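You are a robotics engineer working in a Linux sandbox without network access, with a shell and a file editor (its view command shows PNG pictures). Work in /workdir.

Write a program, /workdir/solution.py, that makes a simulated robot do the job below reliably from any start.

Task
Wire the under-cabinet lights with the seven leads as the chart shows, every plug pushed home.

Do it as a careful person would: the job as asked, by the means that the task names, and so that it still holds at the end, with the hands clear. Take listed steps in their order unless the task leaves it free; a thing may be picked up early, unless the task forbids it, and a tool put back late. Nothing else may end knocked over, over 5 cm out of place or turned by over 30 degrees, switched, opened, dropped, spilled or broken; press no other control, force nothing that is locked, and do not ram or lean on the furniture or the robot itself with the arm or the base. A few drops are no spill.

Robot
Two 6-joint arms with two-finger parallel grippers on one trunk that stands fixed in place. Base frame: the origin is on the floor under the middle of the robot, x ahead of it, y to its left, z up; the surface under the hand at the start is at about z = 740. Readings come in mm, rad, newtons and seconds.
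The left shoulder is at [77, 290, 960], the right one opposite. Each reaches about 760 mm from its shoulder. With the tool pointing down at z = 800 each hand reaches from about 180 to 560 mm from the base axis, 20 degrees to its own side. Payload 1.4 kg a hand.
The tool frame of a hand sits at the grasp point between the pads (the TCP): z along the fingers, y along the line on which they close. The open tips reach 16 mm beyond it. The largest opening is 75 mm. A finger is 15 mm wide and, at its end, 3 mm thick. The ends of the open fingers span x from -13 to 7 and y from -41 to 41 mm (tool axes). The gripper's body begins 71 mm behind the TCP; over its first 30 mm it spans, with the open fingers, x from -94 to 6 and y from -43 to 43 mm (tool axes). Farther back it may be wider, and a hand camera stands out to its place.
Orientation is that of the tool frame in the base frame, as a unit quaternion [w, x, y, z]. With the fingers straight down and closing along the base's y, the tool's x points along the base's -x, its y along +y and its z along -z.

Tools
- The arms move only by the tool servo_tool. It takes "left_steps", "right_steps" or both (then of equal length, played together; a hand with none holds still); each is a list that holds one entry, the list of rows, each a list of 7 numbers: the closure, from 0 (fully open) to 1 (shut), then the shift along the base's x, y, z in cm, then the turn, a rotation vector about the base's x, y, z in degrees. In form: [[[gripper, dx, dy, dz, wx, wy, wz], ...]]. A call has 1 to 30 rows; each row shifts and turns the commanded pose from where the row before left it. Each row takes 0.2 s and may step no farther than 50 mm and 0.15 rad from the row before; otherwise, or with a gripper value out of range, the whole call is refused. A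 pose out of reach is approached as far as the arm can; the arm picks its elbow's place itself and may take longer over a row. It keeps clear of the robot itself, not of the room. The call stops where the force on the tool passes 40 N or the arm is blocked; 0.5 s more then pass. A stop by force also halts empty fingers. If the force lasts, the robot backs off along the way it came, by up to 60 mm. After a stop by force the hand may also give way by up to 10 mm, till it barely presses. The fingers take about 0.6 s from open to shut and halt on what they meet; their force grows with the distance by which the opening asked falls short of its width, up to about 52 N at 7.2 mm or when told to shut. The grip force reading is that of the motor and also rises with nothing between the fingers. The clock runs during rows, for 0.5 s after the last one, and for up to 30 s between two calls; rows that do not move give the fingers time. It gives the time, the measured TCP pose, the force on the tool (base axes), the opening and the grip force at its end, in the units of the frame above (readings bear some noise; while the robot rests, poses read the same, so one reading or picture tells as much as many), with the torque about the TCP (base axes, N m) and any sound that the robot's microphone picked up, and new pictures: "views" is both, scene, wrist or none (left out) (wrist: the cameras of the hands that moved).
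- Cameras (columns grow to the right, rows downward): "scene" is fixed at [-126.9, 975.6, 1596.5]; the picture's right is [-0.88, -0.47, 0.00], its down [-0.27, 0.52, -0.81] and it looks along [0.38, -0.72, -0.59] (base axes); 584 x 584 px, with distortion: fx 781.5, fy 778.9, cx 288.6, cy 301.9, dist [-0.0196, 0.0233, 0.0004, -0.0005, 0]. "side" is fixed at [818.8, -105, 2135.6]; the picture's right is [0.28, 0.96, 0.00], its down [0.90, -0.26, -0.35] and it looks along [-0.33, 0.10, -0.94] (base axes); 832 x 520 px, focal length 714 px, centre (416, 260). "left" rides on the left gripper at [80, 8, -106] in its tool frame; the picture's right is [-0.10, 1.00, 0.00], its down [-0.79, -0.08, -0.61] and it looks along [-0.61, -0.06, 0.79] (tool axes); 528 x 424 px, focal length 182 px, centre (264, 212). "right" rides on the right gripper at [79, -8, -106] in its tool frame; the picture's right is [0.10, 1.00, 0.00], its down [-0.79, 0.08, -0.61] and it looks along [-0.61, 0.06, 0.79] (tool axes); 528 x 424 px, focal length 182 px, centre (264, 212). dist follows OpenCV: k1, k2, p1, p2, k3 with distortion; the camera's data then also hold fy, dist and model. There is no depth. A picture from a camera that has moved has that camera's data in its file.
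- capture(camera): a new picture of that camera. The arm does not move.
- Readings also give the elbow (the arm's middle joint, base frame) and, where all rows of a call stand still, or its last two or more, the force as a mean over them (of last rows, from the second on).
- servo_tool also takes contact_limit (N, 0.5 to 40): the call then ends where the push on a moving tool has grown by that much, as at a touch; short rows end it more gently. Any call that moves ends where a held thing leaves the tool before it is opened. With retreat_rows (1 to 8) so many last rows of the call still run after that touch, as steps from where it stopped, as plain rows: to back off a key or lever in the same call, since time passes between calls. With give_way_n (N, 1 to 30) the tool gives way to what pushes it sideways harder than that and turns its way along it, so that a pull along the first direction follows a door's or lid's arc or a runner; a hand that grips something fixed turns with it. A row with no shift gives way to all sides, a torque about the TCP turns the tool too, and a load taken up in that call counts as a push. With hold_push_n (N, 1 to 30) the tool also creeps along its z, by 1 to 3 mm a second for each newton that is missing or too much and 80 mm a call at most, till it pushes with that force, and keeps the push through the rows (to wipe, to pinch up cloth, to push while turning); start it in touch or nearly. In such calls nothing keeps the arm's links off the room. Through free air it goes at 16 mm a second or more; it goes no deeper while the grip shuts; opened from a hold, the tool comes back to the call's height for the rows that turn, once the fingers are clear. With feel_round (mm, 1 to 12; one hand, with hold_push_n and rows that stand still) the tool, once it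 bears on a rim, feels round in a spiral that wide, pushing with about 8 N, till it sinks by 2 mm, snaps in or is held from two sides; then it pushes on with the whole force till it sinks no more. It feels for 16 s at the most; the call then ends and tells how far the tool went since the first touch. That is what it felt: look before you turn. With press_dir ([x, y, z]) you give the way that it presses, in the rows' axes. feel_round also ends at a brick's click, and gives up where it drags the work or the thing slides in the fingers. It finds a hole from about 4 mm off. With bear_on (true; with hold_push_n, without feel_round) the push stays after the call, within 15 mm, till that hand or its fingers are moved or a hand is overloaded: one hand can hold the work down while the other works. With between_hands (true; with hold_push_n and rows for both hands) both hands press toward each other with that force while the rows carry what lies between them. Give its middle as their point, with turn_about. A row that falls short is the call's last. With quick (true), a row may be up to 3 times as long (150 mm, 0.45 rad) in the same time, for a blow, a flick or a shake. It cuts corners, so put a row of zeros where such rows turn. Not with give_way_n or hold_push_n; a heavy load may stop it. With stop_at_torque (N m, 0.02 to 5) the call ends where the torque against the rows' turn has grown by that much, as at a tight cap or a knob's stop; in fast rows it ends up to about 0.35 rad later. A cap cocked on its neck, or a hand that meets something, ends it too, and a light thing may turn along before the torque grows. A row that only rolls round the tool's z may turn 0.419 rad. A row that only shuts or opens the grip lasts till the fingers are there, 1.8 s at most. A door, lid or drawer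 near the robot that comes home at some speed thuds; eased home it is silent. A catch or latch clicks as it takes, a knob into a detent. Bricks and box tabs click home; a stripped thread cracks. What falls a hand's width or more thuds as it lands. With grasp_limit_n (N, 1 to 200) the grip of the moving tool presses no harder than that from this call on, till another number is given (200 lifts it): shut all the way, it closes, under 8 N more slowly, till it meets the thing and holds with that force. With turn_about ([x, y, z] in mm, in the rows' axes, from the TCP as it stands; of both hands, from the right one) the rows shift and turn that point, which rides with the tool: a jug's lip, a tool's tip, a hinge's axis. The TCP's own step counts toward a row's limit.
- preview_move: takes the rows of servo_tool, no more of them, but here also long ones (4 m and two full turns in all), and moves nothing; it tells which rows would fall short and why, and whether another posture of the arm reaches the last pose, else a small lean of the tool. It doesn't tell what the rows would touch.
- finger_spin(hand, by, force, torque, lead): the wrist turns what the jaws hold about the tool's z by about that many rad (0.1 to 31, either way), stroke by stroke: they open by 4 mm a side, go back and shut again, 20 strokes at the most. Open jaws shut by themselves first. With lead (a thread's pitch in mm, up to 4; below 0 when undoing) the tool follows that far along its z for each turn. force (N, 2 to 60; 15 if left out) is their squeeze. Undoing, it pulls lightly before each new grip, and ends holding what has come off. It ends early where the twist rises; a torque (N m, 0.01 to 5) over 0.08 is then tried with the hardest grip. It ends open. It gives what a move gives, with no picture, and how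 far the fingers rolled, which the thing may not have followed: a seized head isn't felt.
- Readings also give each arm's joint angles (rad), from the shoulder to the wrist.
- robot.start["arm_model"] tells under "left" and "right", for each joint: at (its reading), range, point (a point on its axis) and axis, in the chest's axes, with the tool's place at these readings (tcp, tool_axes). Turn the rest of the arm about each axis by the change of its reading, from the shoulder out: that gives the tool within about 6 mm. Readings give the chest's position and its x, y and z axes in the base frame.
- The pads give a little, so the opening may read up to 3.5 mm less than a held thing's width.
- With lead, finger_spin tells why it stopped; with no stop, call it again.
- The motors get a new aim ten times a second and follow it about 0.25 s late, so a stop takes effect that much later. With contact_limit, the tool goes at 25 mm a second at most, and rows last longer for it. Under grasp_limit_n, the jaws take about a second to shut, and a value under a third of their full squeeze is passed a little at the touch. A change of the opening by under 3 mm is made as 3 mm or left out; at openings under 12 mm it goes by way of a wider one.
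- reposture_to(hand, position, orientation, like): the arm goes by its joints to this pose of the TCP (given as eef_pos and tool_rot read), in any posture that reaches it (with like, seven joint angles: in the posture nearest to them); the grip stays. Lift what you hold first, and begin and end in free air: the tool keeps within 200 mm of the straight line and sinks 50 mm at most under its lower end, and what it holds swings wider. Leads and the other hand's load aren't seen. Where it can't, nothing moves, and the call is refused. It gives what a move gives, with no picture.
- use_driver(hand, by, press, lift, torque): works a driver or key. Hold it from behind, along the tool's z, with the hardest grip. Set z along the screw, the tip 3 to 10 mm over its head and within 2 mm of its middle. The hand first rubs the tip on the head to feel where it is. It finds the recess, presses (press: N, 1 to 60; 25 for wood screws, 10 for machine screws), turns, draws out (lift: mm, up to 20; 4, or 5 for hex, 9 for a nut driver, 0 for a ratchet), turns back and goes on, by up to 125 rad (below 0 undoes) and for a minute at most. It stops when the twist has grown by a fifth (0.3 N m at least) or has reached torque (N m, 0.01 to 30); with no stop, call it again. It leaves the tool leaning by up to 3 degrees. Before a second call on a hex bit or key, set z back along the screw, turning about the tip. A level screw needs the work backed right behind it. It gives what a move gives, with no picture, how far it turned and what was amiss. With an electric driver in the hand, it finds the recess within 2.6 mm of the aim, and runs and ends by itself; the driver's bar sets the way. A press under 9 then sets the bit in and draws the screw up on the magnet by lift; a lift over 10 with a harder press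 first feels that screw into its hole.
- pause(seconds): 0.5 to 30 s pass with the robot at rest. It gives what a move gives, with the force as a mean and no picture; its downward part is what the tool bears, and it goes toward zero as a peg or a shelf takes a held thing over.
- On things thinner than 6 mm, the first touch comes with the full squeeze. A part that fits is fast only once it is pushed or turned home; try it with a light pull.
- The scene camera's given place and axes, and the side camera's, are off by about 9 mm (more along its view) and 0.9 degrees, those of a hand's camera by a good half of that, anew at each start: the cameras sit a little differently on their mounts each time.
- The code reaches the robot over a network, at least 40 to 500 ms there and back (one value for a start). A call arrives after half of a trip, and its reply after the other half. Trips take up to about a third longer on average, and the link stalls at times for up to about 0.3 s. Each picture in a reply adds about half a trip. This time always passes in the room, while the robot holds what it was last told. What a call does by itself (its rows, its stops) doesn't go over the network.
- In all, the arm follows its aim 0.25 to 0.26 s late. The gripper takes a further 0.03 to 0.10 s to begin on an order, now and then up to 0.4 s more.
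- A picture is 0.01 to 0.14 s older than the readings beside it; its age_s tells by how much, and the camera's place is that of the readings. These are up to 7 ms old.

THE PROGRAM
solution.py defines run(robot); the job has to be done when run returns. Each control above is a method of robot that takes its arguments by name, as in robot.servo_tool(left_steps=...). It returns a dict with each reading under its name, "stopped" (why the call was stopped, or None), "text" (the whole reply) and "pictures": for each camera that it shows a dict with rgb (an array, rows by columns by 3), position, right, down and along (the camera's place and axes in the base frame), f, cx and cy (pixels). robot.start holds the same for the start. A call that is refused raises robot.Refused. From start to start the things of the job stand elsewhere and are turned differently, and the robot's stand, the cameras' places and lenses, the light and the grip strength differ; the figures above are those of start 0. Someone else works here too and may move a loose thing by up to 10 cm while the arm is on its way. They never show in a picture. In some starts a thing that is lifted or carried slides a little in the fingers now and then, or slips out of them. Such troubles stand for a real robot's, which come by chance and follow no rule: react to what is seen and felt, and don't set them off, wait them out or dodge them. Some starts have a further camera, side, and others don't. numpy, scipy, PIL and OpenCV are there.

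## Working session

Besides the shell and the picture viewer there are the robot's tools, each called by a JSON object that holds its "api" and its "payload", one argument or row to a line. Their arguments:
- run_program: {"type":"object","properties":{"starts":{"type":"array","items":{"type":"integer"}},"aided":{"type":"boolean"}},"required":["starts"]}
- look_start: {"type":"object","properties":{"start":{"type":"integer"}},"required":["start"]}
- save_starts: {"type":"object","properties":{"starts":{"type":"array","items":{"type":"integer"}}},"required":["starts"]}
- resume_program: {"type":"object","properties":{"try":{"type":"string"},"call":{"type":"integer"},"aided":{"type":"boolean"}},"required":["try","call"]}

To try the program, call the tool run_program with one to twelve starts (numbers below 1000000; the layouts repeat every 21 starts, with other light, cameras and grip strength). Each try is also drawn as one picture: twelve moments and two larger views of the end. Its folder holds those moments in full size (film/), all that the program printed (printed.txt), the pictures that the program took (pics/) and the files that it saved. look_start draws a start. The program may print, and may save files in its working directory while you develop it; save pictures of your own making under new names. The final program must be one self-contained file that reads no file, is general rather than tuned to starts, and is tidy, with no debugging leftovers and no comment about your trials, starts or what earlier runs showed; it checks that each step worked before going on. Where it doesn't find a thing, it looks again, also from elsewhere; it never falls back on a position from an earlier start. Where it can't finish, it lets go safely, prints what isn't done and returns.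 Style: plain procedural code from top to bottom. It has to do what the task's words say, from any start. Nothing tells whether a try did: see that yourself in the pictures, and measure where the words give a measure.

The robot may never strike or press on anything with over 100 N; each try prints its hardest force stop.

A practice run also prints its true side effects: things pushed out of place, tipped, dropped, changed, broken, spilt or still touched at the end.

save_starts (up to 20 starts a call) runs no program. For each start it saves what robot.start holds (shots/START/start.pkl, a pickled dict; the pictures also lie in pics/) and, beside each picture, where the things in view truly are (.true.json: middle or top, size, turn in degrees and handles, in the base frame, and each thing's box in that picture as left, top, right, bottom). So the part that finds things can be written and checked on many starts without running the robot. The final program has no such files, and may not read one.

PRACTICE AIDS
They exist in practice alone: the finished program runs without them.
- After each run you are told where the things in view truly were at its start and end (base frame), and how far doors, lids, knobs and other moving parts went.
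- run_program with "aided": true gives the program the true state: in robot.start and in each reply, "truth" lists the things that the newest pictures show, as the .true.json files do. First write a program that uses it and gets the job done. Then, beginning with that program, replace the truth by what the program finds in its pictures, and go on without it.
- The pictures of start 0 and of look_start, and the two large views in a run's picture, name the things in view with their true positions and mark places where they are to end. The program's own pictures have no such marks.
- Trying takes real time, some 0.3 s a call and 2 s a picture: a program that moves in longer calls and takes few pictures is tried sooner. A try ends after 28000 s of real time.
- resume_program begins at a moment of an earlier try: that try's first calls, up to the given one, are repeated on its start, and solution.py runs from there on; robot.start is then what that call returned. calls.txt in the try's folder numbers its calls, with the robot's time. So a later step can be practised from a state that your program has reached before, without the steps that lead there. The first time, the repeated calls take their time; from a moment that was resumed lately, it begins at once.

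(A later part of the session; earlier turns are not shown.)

View /workdir/v/a.png

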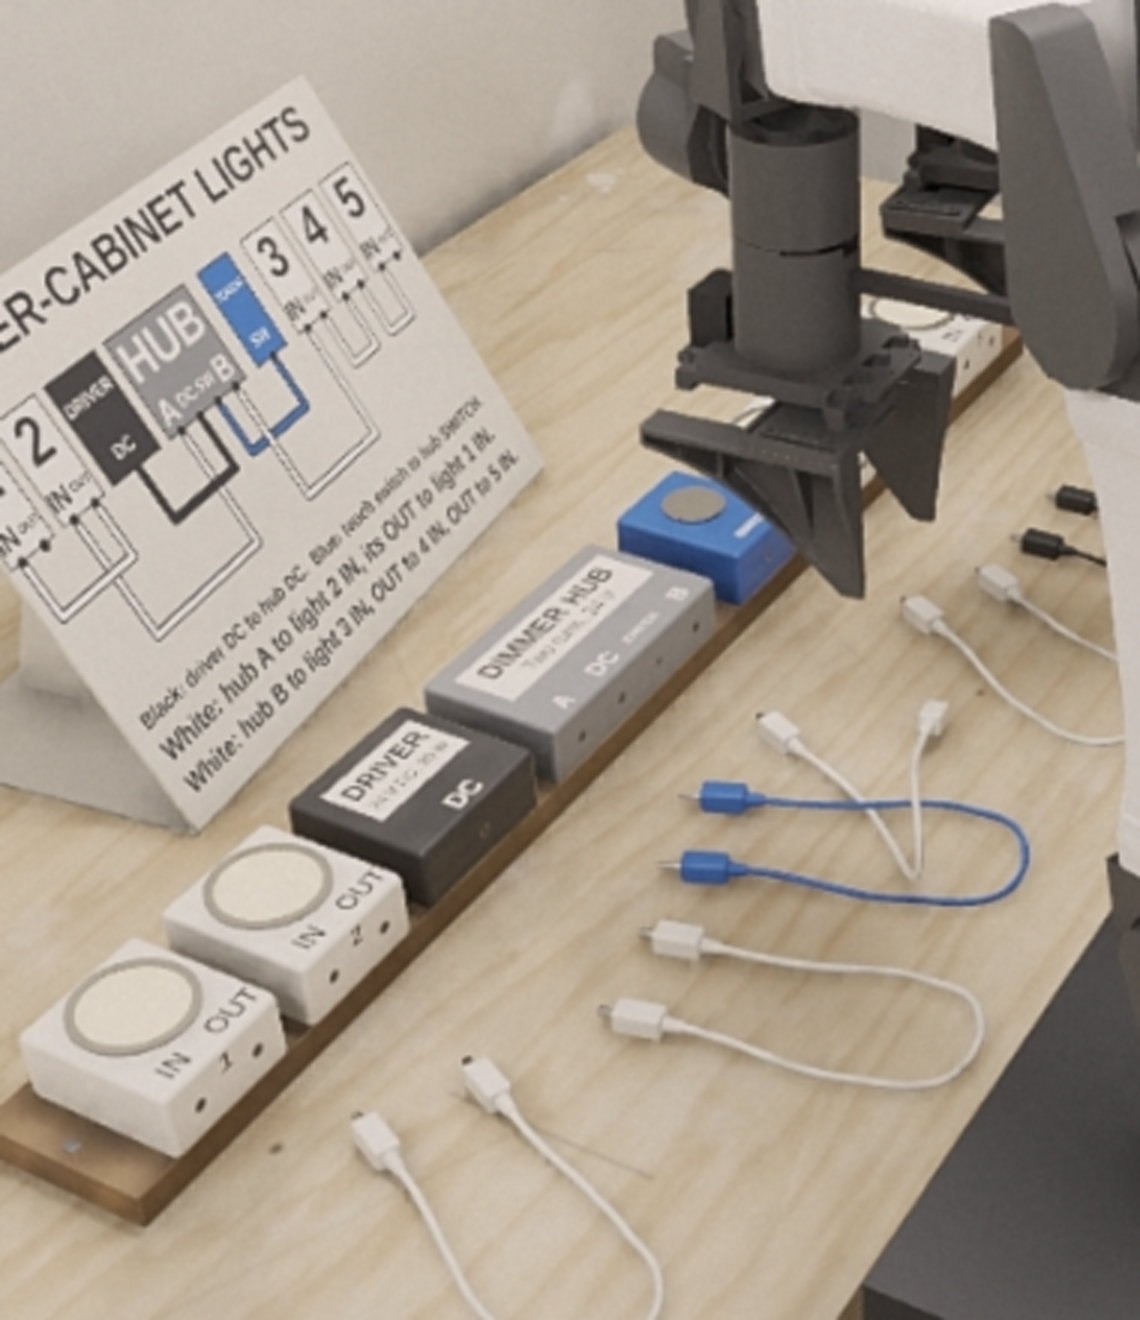

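View /workdir/v/b.png

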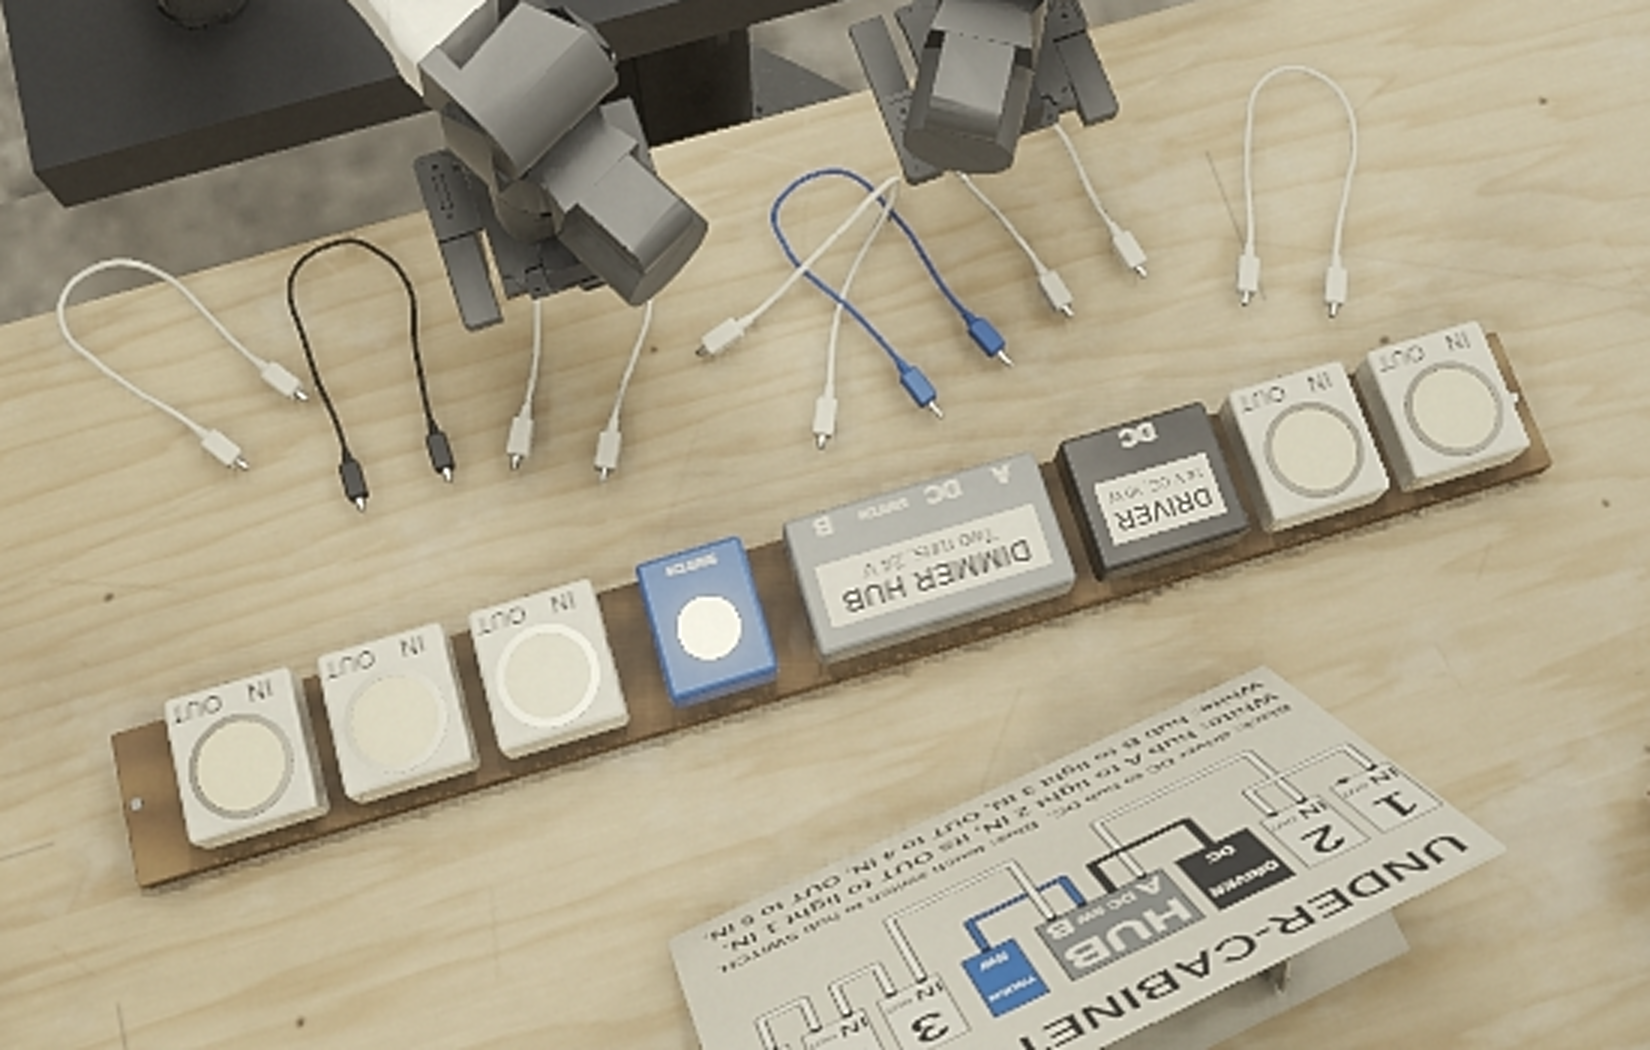

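```bash
cd /workdir; cat > lib0.py <<'E'
import pickle, json, numpy as np, cv2
def load(i): return pickle.load(open(f'shots/{i}/start.pkl','rb'))
def proj(p,P):
    P=np.asarray(P,float); d=P-p['position']
    x=d@p['right']; y=d@p['down']; z=d@p['along']
    u=x/z; v=y/z
    if 'dist' in p:
        k1,k2,p1,p2,k3=p['dist']; r2=u*u+v*v; g=1+k1*r2+k2*r2**2+k3*r2**3
        u,v=u*g+2*p1*u*v+p2*(r2+2*u*u), v*g+p1*(r2+2*v*v)+2*p2*u*v
    return np.stack([p['cx']+p['f']*u,p['cy']+p.get('fy',p['f'])*v],-1)
def ortho(p,z,x0,x1,y0,y1,s):
    xs=np.arange(x1,x0,-1/s); ys=np.arange(y1,y0,-1/s)
    X,Y=np.meshgrid(xs,ys,indexing='ij')
    uv=proj(p,np.stack([X,Y,np.full_like(X,z)],-1)).astype(np.float32)
    return cv2.remap(p['rgb'],uv[...,0]-.5,uv[...,1]-.5,cv2.INTER_CUBIC)[...,::-1].copy()
E
python3 - <<'E'
from lib0 import *
ims=[]
for i in range(20):
    s=load(i); o=ortho(s['pictures']['side'],755,150,800,-550,550,0.75)
    cv2.putText(o,str(i),(5,25),0,0.9,(0,0,255),2); ims.append(o)
    print(i,{c:(p['rgb'].shape,p['f'],np.round(p['position'])) for c,p in s['pictures'].items()}, s['left_eef_pos'])
for k in range(0,20,6):
    g=ims[k:k+6]
    while len(g)<6: g.append(0*ims[0])
    cv2.imwrite(f'v/g{k//6}.png',np.vstack([np.hstack(g[j:j+2]) for j in range(0,6,2)]))
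E
```

```text
0 {'scene': ((584, 584, 3), 781.5, array([-127.,  976., 1596.])), 'right': ((424, 528, 3), 181.8, array([ 235., -119., 1098.])), 'left': ((424, 528, 3), 181.8, array([ 226.,  141., 1099.])), 'side': ((520, 832, 3), 714.3, array([ 819., -105., 2136.]))} [305.8, 132.4, 992.6]
1 {'scene': ((584, 584, 3), 534.7, array([ 342., -787., 1434.])), 'right': ((424, 528, 3), 181.8, array([ 207., -180., 1098.])), 'left': ((424, 528, 3), 181.8, array([ 195.,  450., 1097.])), 'side': ((520, 832, 3), 433.7, array([ 352., -163., 1855.]))} [274.6, 443.0, 990.2]
2 {'scene': ((584, 584, 3), 626.5, array([ -12.,  244., 1722.])), 'right': ((424, 528, 3), 181.8, array([ 240., -238., 1099.])), 'left': ((424, 528, 3), 181.8, array([ 222.,  400., 1097.])), 'side': ((520, 832, 3), 714.3, array([ -90., -181., 2139.]))} [301.6, 393.4, 990.2]
3 {'scene': ((584, 584, 3), 508.3, array([ 668.,  777., 1384.])), 'right': ((424, 528, 3), 181.8, array([ 215., -164., 1098.])), 'left': ((424, 528, 3), 181.8, array([ 181.,  470., 1096.])), 'side': ((520, 832, 3), 566.4, array([ 170., -814., 1281.]))} [260.9, 463.5, 990.2]
4 {'scene': ((584, 584, 3), 475.7, array([ 847.,  273., 1637.])), 'right': ((424, 528, 3), 181.8, array([ 227., -144., 1099.])), 'left': ((424, 528, 3), 181.8, array([ 228.,  138., 1099.])), 'side': ((520, 832, 3), 714.3, array([   4., 1120., 1319.]))} [306.7, 131.2, 992.2]
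5 {'scene': ((584, 584, 3), 518.4, array([ 474.,  658., 1446.])), 'right': ((424, 528, 3), 181.8, array([ 250., -225., 1099.])), 'left': ((424, 528, 3), 181.8, array([ 184.,   81., 1098.])), 'side': ((520, 832, 3), 431.5, array([ 336., -243., 1785.]))} [263.6, 71.8, 992.3]
6 {'scene': ((584, 584, 3), 567.2, array([ 844.,  653., 1493.])), 'right': ((424, 528, 3), 181.8, array([ 184., -464., 1097.])), 'left': ((424, 528, 3), 181.8, array([ 180.,  474., 1132.])), 'side': ((520, 832, 3), 508.6, array([ 301.,  -38., 1867.]))} [259.6, 468.3, 1025.6]
7 {'scene': ((584, 584, 3), 781.5, array([-267., 1370., 1780.])), 'right': ((424, 528, 3), 181.8, array([ 186.,  -72., 1098.])), 'left': ((424, 528, 3), 181.8, array([ 252.,  223., 1098.])), 'side': ((520, 832, 3), 714.3, array([ 533.,  363., 2183.]))} [331.0, 215.4, 992.0]
8 {'scene': ((584, 584, 3), 483.5, array([ 831.,  292., 1711.])), 'right': ((424, 528, 3), 181.8, array([ 189., -296., 1099.])), 'left': ((424, 528, 3), 181.8, array([ 226.,  390., 1096.])), 'side': ((520, 832, 3), 570.6, array([ 218., -280., 1852.]))} [305.1, 382.1, 989.2]
9 {'scene': ((584, 584, 3), 562.6, array([ 207., -781., 1449.])), 'right': ((424, 528, 3), 181.8, array([ 209., -178., 1099.])), 'left': ((424, 528, 3), 181.8, array([ 212.,  423., 1094.])), 'side': ((520, 832, 3), 659.3, array([ 187., -178., 1823.]))} [290.8, 417.0, 988.1]
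10 {'scene': ((584, 584, 3), 560.2, array([ 872., -535., 1522.])), 'right': ((424, 528, 3), 181.8, array([ 226., -146., 1099.])), 'left': ((424, 528, 3), 181.8, array([ 213.,  169., 1099.])), 'side': ((520, 832, 3), 590.3, array([ 222.,  260., 1807.]))} [291.2, 162.0, 992.1]
11 {'scene': ((584, 584, 3), 493.1, array([ 427.,  674., 1630.])), 'right': ((424, 528, 3), 181.8, array([ 216., -164., 1098.])), 'left': ((424, 528, 3), 181.8, array([ 182.,   85., 1098.])), 'side': ((520, 832, 3), 613.9, array([ 798.,  -46., 1874.]))} [262.4, 78.6, 992.4]
12 {'scene': ((584, 584, 3), 561.0, array([ 564.,  602., 1611.])), 'right': ((424, 528, 3), 181.8, array([ 221., -152., 1099.])), 'left': ((424, 528, 3), 181.8, array([ 202.,  441., 1096.])), 'side': ((520, 832, 3), 714.3, array([  25.,   98., 1808.]))} [281.5, 434.2, 989.5]
13 {'scene': ((584, 584, 3), 520.1, array([ 416.,  519., 1701.])), 'right': ((424, 528, 3), 181.8, array([ 216., -270., 1098.])), 'left': ((424, 528, 3), 181.8, array([ 192.,   34., 1098.])), 'side': ((520, 832, 3), 714.3, array([ 615.,  170., 2246.]))} [272.3, 25.8, 992.4]
14 {'scene': ((584, 584, 3), 593.6, array([ 644., -610., 1593.])), 'right': ((424, 528, 3), 181.8, array([ 225., -142., 1098.])), 'left': ((424, 528, 3), 181.8, array([ 222.,  150., 1099.])), 'side': ((520, 832, 3), 714.3, array([ -12.,  818., 1067.]))} [301.0, 141.6, 992.2]
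15 {'scene': ((584, 584, 3), 510.1, array([ 878.,  509., 1589.])), 'right': ((424, 528, 3), 181.8, array([ 227., -140., 1098.])), 'left': ((424, 528, 3), 181.8, array([ 235.,  119., 1099.])), 'side': ((520, 832, 3), 489.7, array([ 259., -340., 1831.]))} [313.9, 110.2, 992.4]
16 {'scene': ((584, 584, 3), 781.5, array([  96., 1417., 1820.])), 'right': ((424, 528, 3), 181.8, array([ 219., -161., 1132.])), 'left': ((424, 528, 3), 181.8, array([ 223.,  147., 1098.])), 'side': ((520, 832, 3), 561.2, array([ 649.,  100., 1865.]))} [303.1, 139.6, 992.2]
17 {'scene': ((584, 584, 3), 781.5, array([   7., 1027., 1584.])), 'right': ((424, 528, 3), 181.8, array([ 218., -158., 1098.])), 'left': ((424, 528, 3), 181.8, array([ 213.,  168., 1098.])), 'side': ((520, 832, 3), 534.1, array([ 590., -197., 1805.]))} [292.4, 159.3, 992.2]
18 {'scene': ((584, 584, 3), 495.6, array([ 719.,  620., 1645.])), 'right': ((424, 528, 3), 181.8, array([ 215., -164., 1098.])), 'left': ((424, 528, 3), 181.8, array([ 216.,  160., 1099.])), 'side': ((520, 832, 3), 672.2, array([ 185.,  390., 2178.]))} [294.7, 153.2, 991.4]
19 {'scene': ((584, 584, 3), 559.9, array([ 303., -914., 1449.])), 'right': ((424, 528, 3), 181.8, array([ 244., -235., 1099.])), 'left': ((424, 528, 3), 181.8, array([ 221.,  404., 1097.])), 'side': ((520, 832, 3), 537.7, array([ 270., -338., 1872.]))} [299.4, 398.0, 990.4]
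```

View /workdir/v/g0.png

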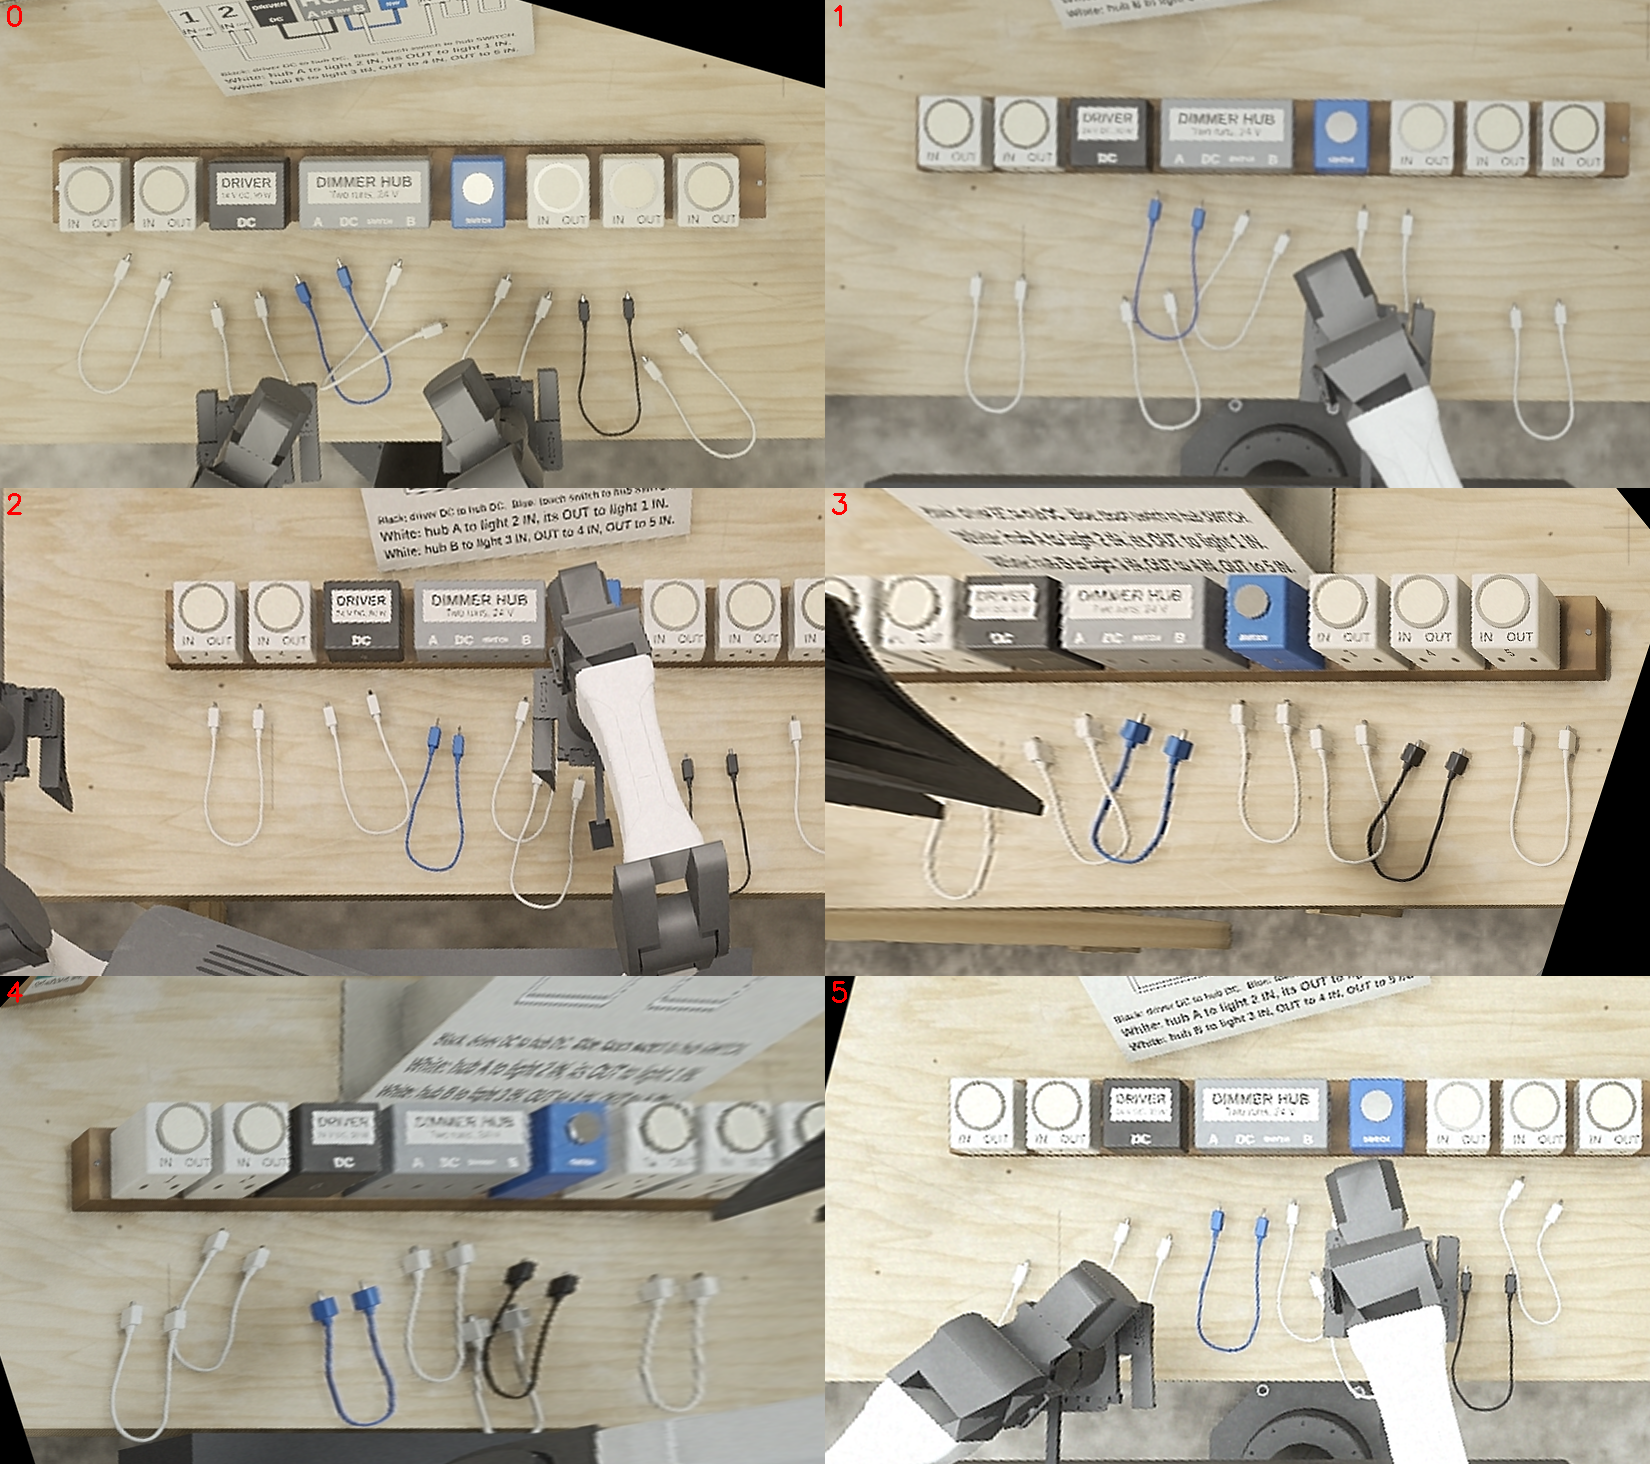

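View /workdir/v/g1.png

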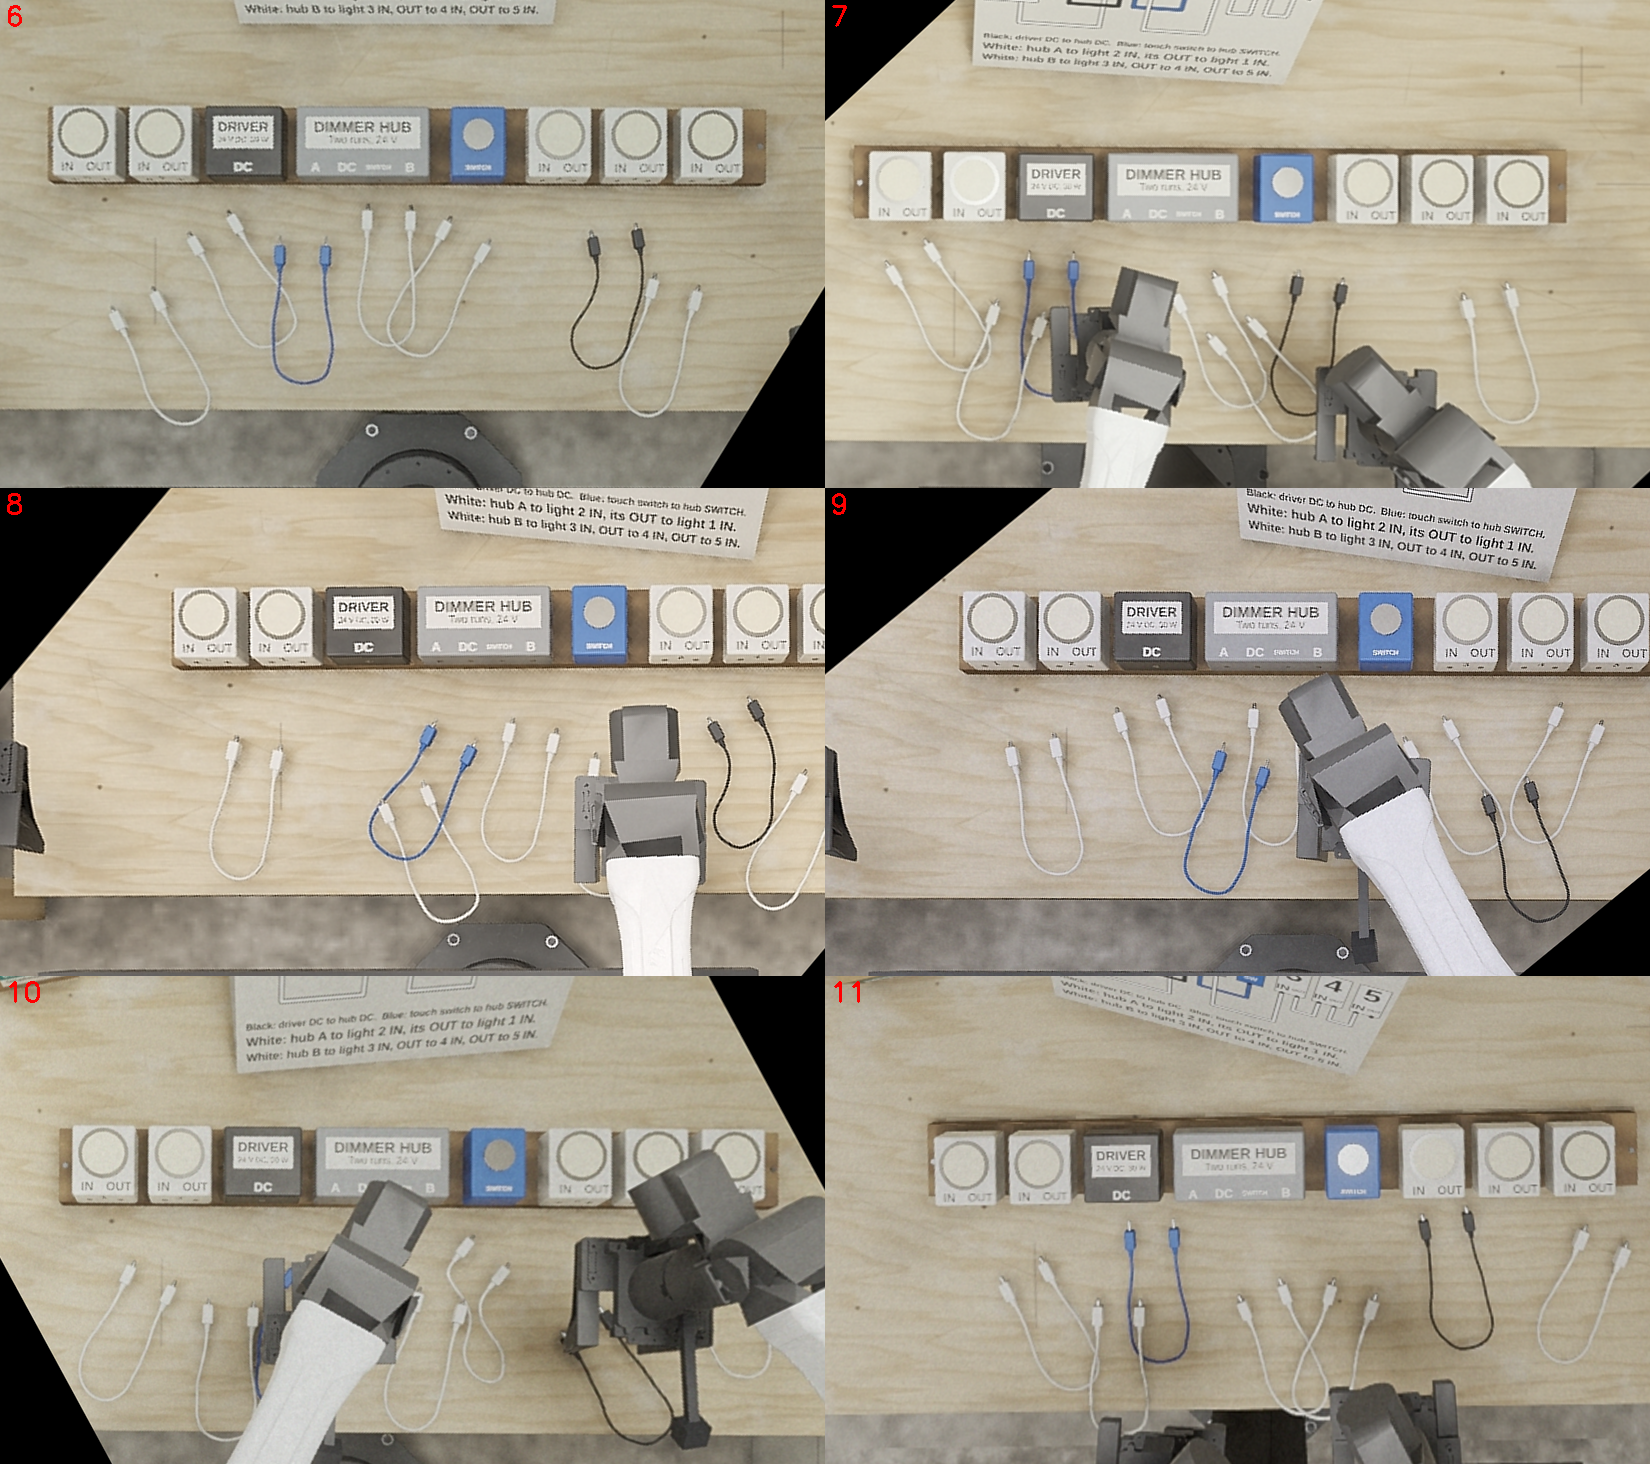

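View /workdir/v/g2.png

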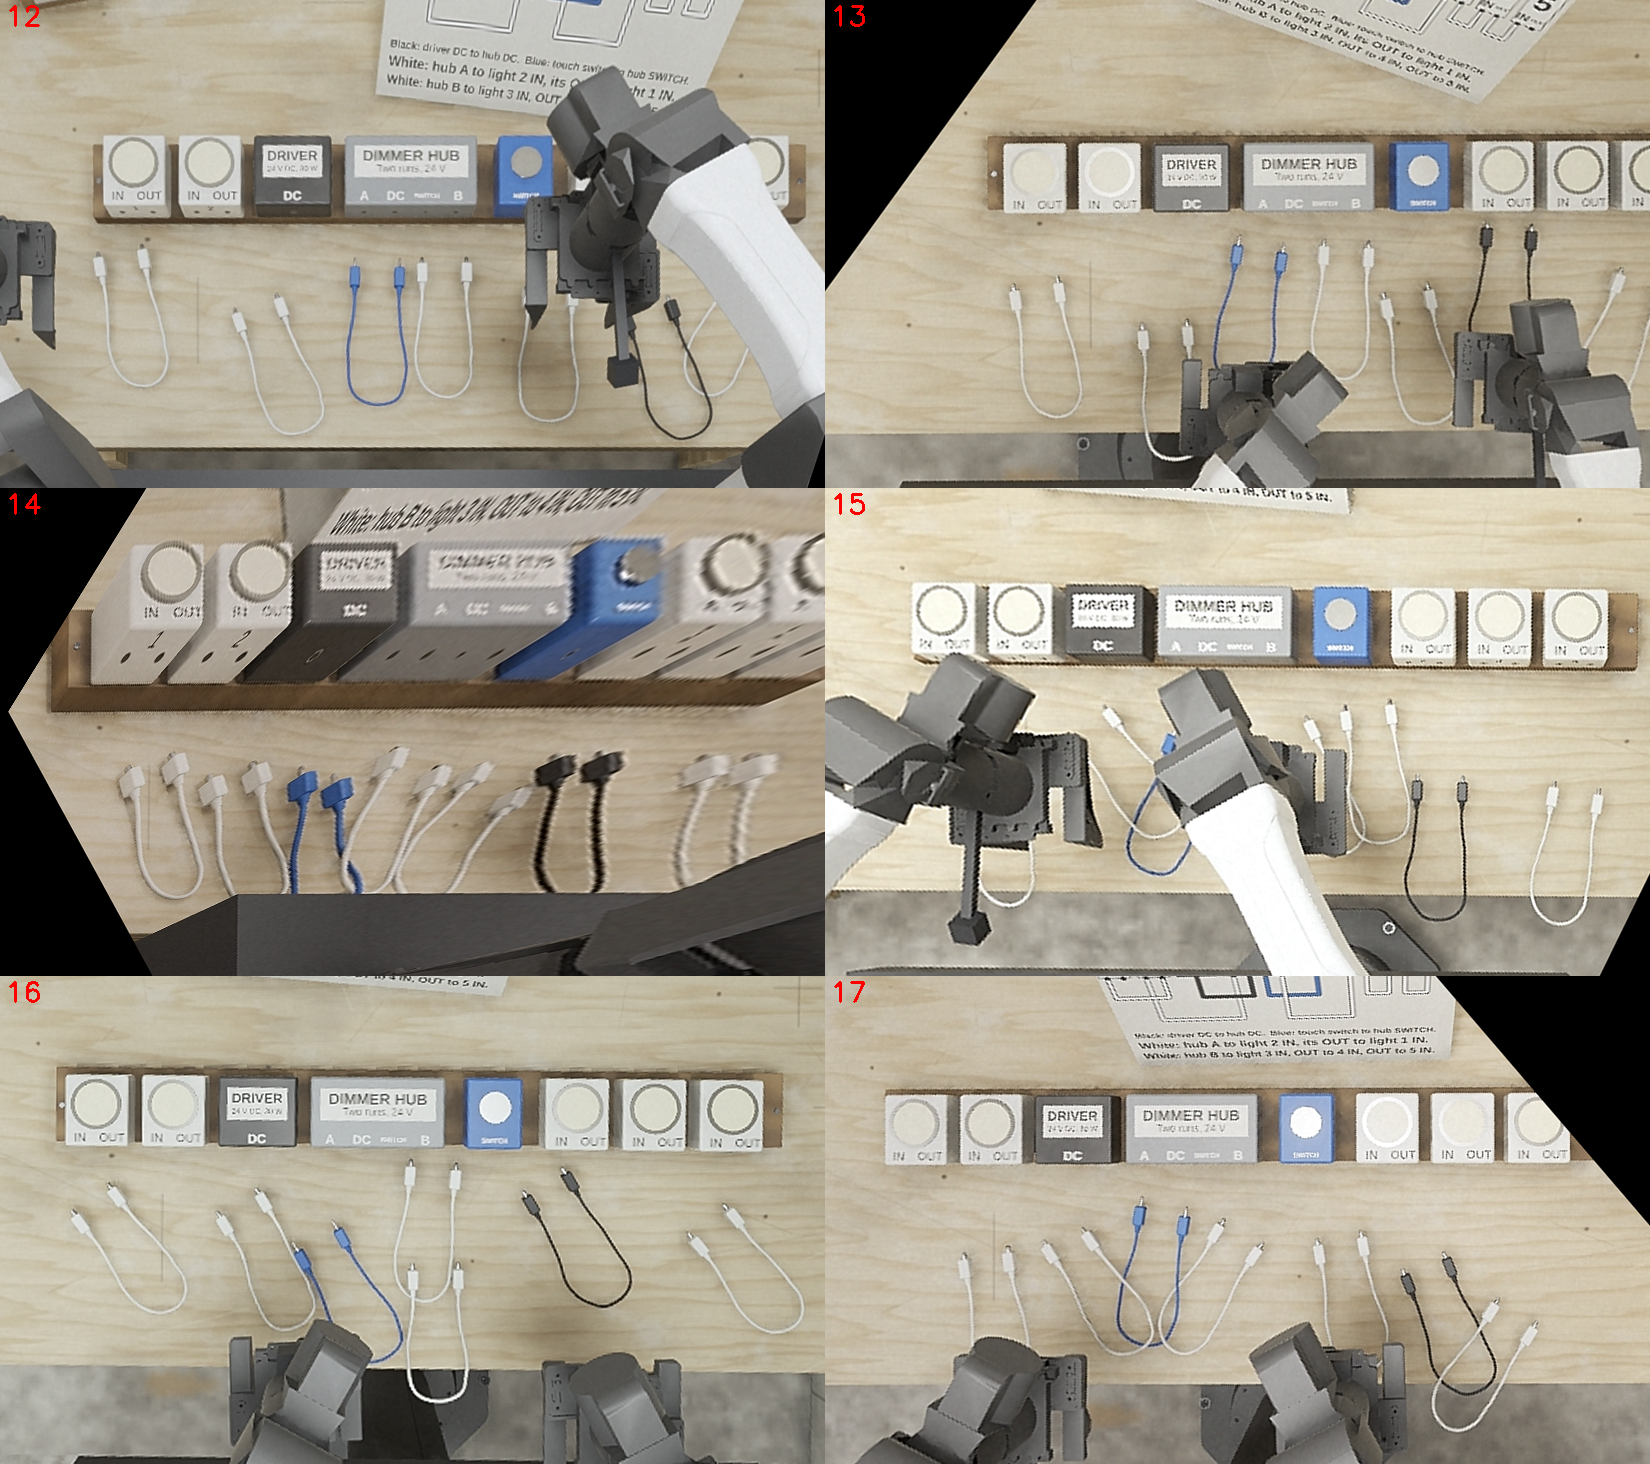

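```bash
cd /workdir
cat > kin.py <<'E'
import numpy as np
from scipy.spatial.transform import Rotation as Rot
def fk(model,q,chest=np.array([0,0,960.])):
    R=np.eye(3); t=np.zeros(3)
    for p,a,q0,qi in zip(model['point'],model['axis'],model['at'],q):
        a=np.array(a); n=np.linalg.norm(a)
        if n<.5: continue
        Ri=Rot.from_rotvec(a/n*(qi-q0)).as_matrix(); p=np.array(p)
        t=t+R@(p-Ri@p); R=R@Ri
    return R@np.array(model['tcp'])+t+chest, R@np.array(model['tool_axes']).T
def tool(yaw,tilt):
    return (Rot.from_euler('z',yaw,degrees=True)*Rot.from_euler('y',-tilt,degrees=True)).as_matrix()@np.diag([-1.,1,-1])
def ik(model,p,R,q=None):
    from scipy.optimize import least_squares
    idx=[0,1,3,4,5,6]; rg=np.array(model['range'])[idx]
    q0=np.array(model['at'] if q is None else q)
    def f(x):
        q=np.zeros(7); q[idx]=x; pp,RR=fk(model,q)
        return np.r_[pp-p,200*Rot.from_matrix(RR@R.T).as_rotvec()]
    r=least_squares(f,np.clip(q0[idx],rg[:,0]+1e-3,rg[:,1]-1e-3),bounds=rg.T)
    return r.x,np.linalg.norm(r.fun)
E
python3 - <<'E'
from lib0 import *; from kin import *
m=load(0)['arm_model']['left']
for tilt in (15,25,30,35,40):
  for p in [(560,0,780),(560,100,780),(560,300,780),(560,-60,780),(400,-50,756),(400,-150,756),(330,300,756),(250,250,756)]:
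    q,e=ik(m,np.array(p,float),tool(0,tilt)); print(tilt,p,np.round(q,2),round(e,1))
for i in range(20): print(i,load(i)['chest position'],load(i)['arm_model']['left']['point'][0],load(i)['arm_model']['right']['point'][0])
E
cat > solution.py <<'E'
import numpy as np, pickle, os, time, sys
from scipy.spatial.transform import Rotation as Rot
def tool(yaw,tilt):
    return (Rot.from_euler('z',yaw,degrees=True)*Rot.from_euler('y',-tilt,degrees=True)).as_matrix()@np.diag([-1.,1,-1])
def pose(r,h):
    q=r[h+'_tool_rot']; return np.array(r[h+'_eef_pos']),Rot.from_quat(q[1:]+q[:1]).as_matrix()
def run(robot):
    print(os.getcwd(),os.listdir('.'),os.path.exists('/workdir/kin.py'),os.cpu_count(),[a for a in dir(robot) if a[0]!='_'])
    log=[]; S={'r':robot.start}
    cmd={h:pose(robot.start,h) for h in ('left','right')}
    def go(h,p,R,g=0,views=None,**k):
        p=np.array(p,float); p0,R0=cmd[h]; w=Rot.from_matrix(R@R0.T).as_rotvec()
        n=int(max(1,np.ceil(np.linalg.norm(p-p0)/35),np.ceil(np.linalg.norm(w)/.12)))
        rows=[[g,*((p-p0)/n/10),*np.degrees(w/n)]]*n
        a={h+'_steps':[[list(map(float,x)) for x in rows]]}
        if views: a['views']=views
        t=time.time(); r=robot.servo_tool(**a,**k); S['r']=r; cmd[h]=(p,R)
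        pp,RR=pose(r,h)
        print(h,'t',r['t'],'real %.1f'%(time.time()-t),'cmd',p,'err',np.round(pp-p,1),np.round(np.degrees(Rot.from_matrix(RR@R.T).as_rotvec()),1),'F',r[h+'_contact_force'],r['stopped'])
        log.append(r); return r
    r=go('left',[400,400,900],tool(0,30),views='wrist'); print(r['text']); print(r.keys())
    for y in (400,300,200,100):
        go('left',[440,y,830],tool(0,30),views='wrist')
    go('left',[440,100,830],tool(0,30),g=.8,views='wrist')
    for d in range(1,8): go('left',[440,100+d,830],tool(0,30),g=.8)
    for d in range(1,8): go('left',[440,107,830+d],tool(0,30),g=.8)
    for d in range(1,8): go('left',[440,107,837-d],tool(0,30),g=.8)
    go('left',[350,300,900],tool(0,30),g=1,views='wrist')
    for y in (0,-100,-200,-300,-400):
        go('right',[440,y,830],tool(0,30),views='wrist')
    go('right',[350,-300,900],tool(0,0),views='wrist')
    r=robot.capture(camera='right'); print(r.keys(), r['text'])
    pickle.dump(log,open('log.pkl','wb'))
E
```

```text
15 (560, 0, 780) [0.54 1.45 0.24 1.14 1.7  0.52] 21.2
15 (560, 100, 780) [0.38 1.23 0.67 0.99 1.67 0.37] 0.0
15 (560, 300, 780) [ 0.    0.99  1.14  0.74  1.57 -0.  ] 0.0
15 (560, -60, 780) [0.62 1.46 0.24 1.06 1.72 0.6 ] 42.6
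15 (400, -50, 756) [0.8  1.   1.22 0.73 1.76 0.78] 0.0
15 (400, -150, 756) [0.92 1.49 0.24 1.21 1.78 0.9 ] 10.9
15 (330, 300, 756) [-0.    0.34  2.44  0.09  1.57 -0.  ] 0.0
15 (250, 250, 756) [0.26 0.14 2.74 0.   1.64 0.25] 0.0
25 (560, 0, 780) [0.57 1.36 0.45 0.96 1.8  0.52] 0.0
25 (560, 100, 780) [0.4  1.01 1.14 0.59 1.74 0.37] 0.0
25 (560, 300, 780) [ 0.    0.84  1.47  0.4   1.57 -0.  ] 0.0
25 (560, -60, 780) [0.65 1.47 0.24 1.   1.83 0.59] 20.8
25 (400, -50, 756) [0.85 0.9  1.43 0.5  1.89 0.8 ] 0.0
25 (400, -150, 756) [0.97 1.33 0.58 0.97 1.93 0.92] 0.0
25 (330, 300, 756) [-0.    0.27  2.62 -0.19  1.57 -0.  ] 0.0
25 (250, 250, 756) [ 0.3   0.06  2.91 -0.24  1.7   0.28] 0.0
30 (560, 0, 780) [0.58 1.19 0.81 0.7  1.85 0.52] 0.0
30 (560, 100, 780) [0.41 0.94 1.3  0.42 1.77 0.36] 0.0
30 (560, 300, 780) [ 0.    0.78  1.6   0.23  1.57 -0.  ] 0.0
30 (560, -60, 780) [0.67 1.47 0.24 0.96 1.88 0.59] 10.2
30 (400, -50, 756) [0.87 0.87 1.53 0.39 1.96 0.8 ] 0.0
30 (400, -150, 756) [0.99 1.24 0.79 0.81 2.   0.92] 0.0
30 (330, 300, 756) [-0.    0.25  2.71 -0.34  1.57 -0.  ] 0.0
30 (250, 250, 756) [ 0.33  0.04  2.99 -0.39  1.73  0.29] 0.0
35 (560, 0, 780) [0.6  1.1  1.01 0.51 1.9  0.51] 0.0
35 (560, 100, 780) [0.43 0.88 1.44 0.25 1.81 0.36] 0.0
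35 (560, 300, 780) [ 0.    0.74  1.72  0.07  1.57 -0.  ] 0.0
35 (560, -60, 780) [0.69 1.44 0.32 0.88 1.94 0.59] 0.0
35 (400, -50, 756) [0.89 0.84 1.61 0.28 2.03 0.8 ] 0.0
35 (400, -150, 756) [1.01 1.18 0.94 0.68 2.08 0.92] 0.0
35 (330, 300, 756) [-0.    0.25  2.8  -0.51  1.57 -0.  ] 0.0
35 (250, 250, 756) [ 0.37  0.06  3.05 -0.54  1.78  0.31] 2.0
40 (560, 0, 780) [0.61 1.04 1.17 0.33 1.95 0.49] 0.0
40 (560, 100, 780) [0.44 0.84 1.56 0.09 1.85 0.34] 0.0
40 (560, 300, 780) [ 0.    0.71  1.84 -0.1   1.57 -0.  ] 0.0
40 (560, -60, 780) [0.7  1.25 0.75 0.58 2.   0.57] 0.0
40 (400, -50, 756) [0.92 0.82 1.69 0.16 2.11 0.79] 0.0
40 (400, -150, 756) [1.04 1.13 1.05 0.55 2.16 0.91] 0.0
40 (330, 300, 756) [-0.    0.28  2.88 -0.71  1.57 -0.  ] 0.0
40 (250, 250, 756) [ 0.42  0.09  3.05 -0.6   1.84  0.34] 14.2
0 [0.1, -0.1, 960.1] [60.0, 300.0, -40.9] [60.0, -300.0, -40.9]
1 [0.1, -0.2, 960.0] [60.0, 300.0, -40.9] [60.0, -300.0, -40.9]
2 [0.0, -0.0, 960.0] [60.0, 300.0, -40.9] [60.0, -300.0, -40.9]
3 [0.1, -0.0, 960.0] [60.0, 300.0, -40.9] [60.0, -300.0, -40.9]
4 [-0.1, 0.1, 960.2] [60.0, 300.0, -40.9] [60.0, -300.0, -40.9]
5 [0.0, 0.0, 960.0] [60.0, 300.0, -40.9] [60.0, -300.0, -40.9]
6 [0.1, 0.0, 959.8] [60.0, 300.0, -40.9] [60.0, -300.0, -40.9]
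7 [-0.1, -0.0, 959.9] [60.0, 300.0, -40.9] [60.0, -300.0, -40.9]
8 [-0.2, 0.1, 960.1] [60.0, 300.0, -40.9] [60.0, -300.0, -40.9]
9 [-0.1, 0.2, 960.1] [60.0, 300.0, -40.9] [60.0, -300.0, -40.9]
10 [-0.3, 0.1, 960.1] [60.0, 300.0, -40.9] [60.0, -300.0, -40.9]
11 [-0.2, -0.1, 960.0] [60.0, 300.0, -40.9] [60.0, -300.0, -40.9]
12 [0.1, 0.1, 960.0] [60.0, 300.0, -40.9] [60.0, -300.0, -40.9]
13 [-0.0, 0.0, 960.0] [60.0, 300.0, -40.9] [60.0, -300.0, -40.9]
14 [-0.1, 0.1, 960.2] [60.0, 300.0, -40.9] [60.0, -300.0, -40.9]
15 [0.2, 0.1, 959.9] [60.0, 300.0, -40.9] [60.0, -300.0, -40.9]
16 [-0.1, 0.1, 960.1] [60.0, 300.0, -40.9] [60.0, -300.0, -40.9]
17 [0.2, -0.1, 960.1] [60.0, 300.0, -40.9] [60.0, -300.0, -40.9]
18 [-0.1, 0.0, 959.9] [60.0, 300.0, -40.9] [60.0, -300.0, -40.9]
19 [0.1, 0.0, 960.1] [60.0, 300.0, -40.9] [60.0, -300.0, -40.9]
```

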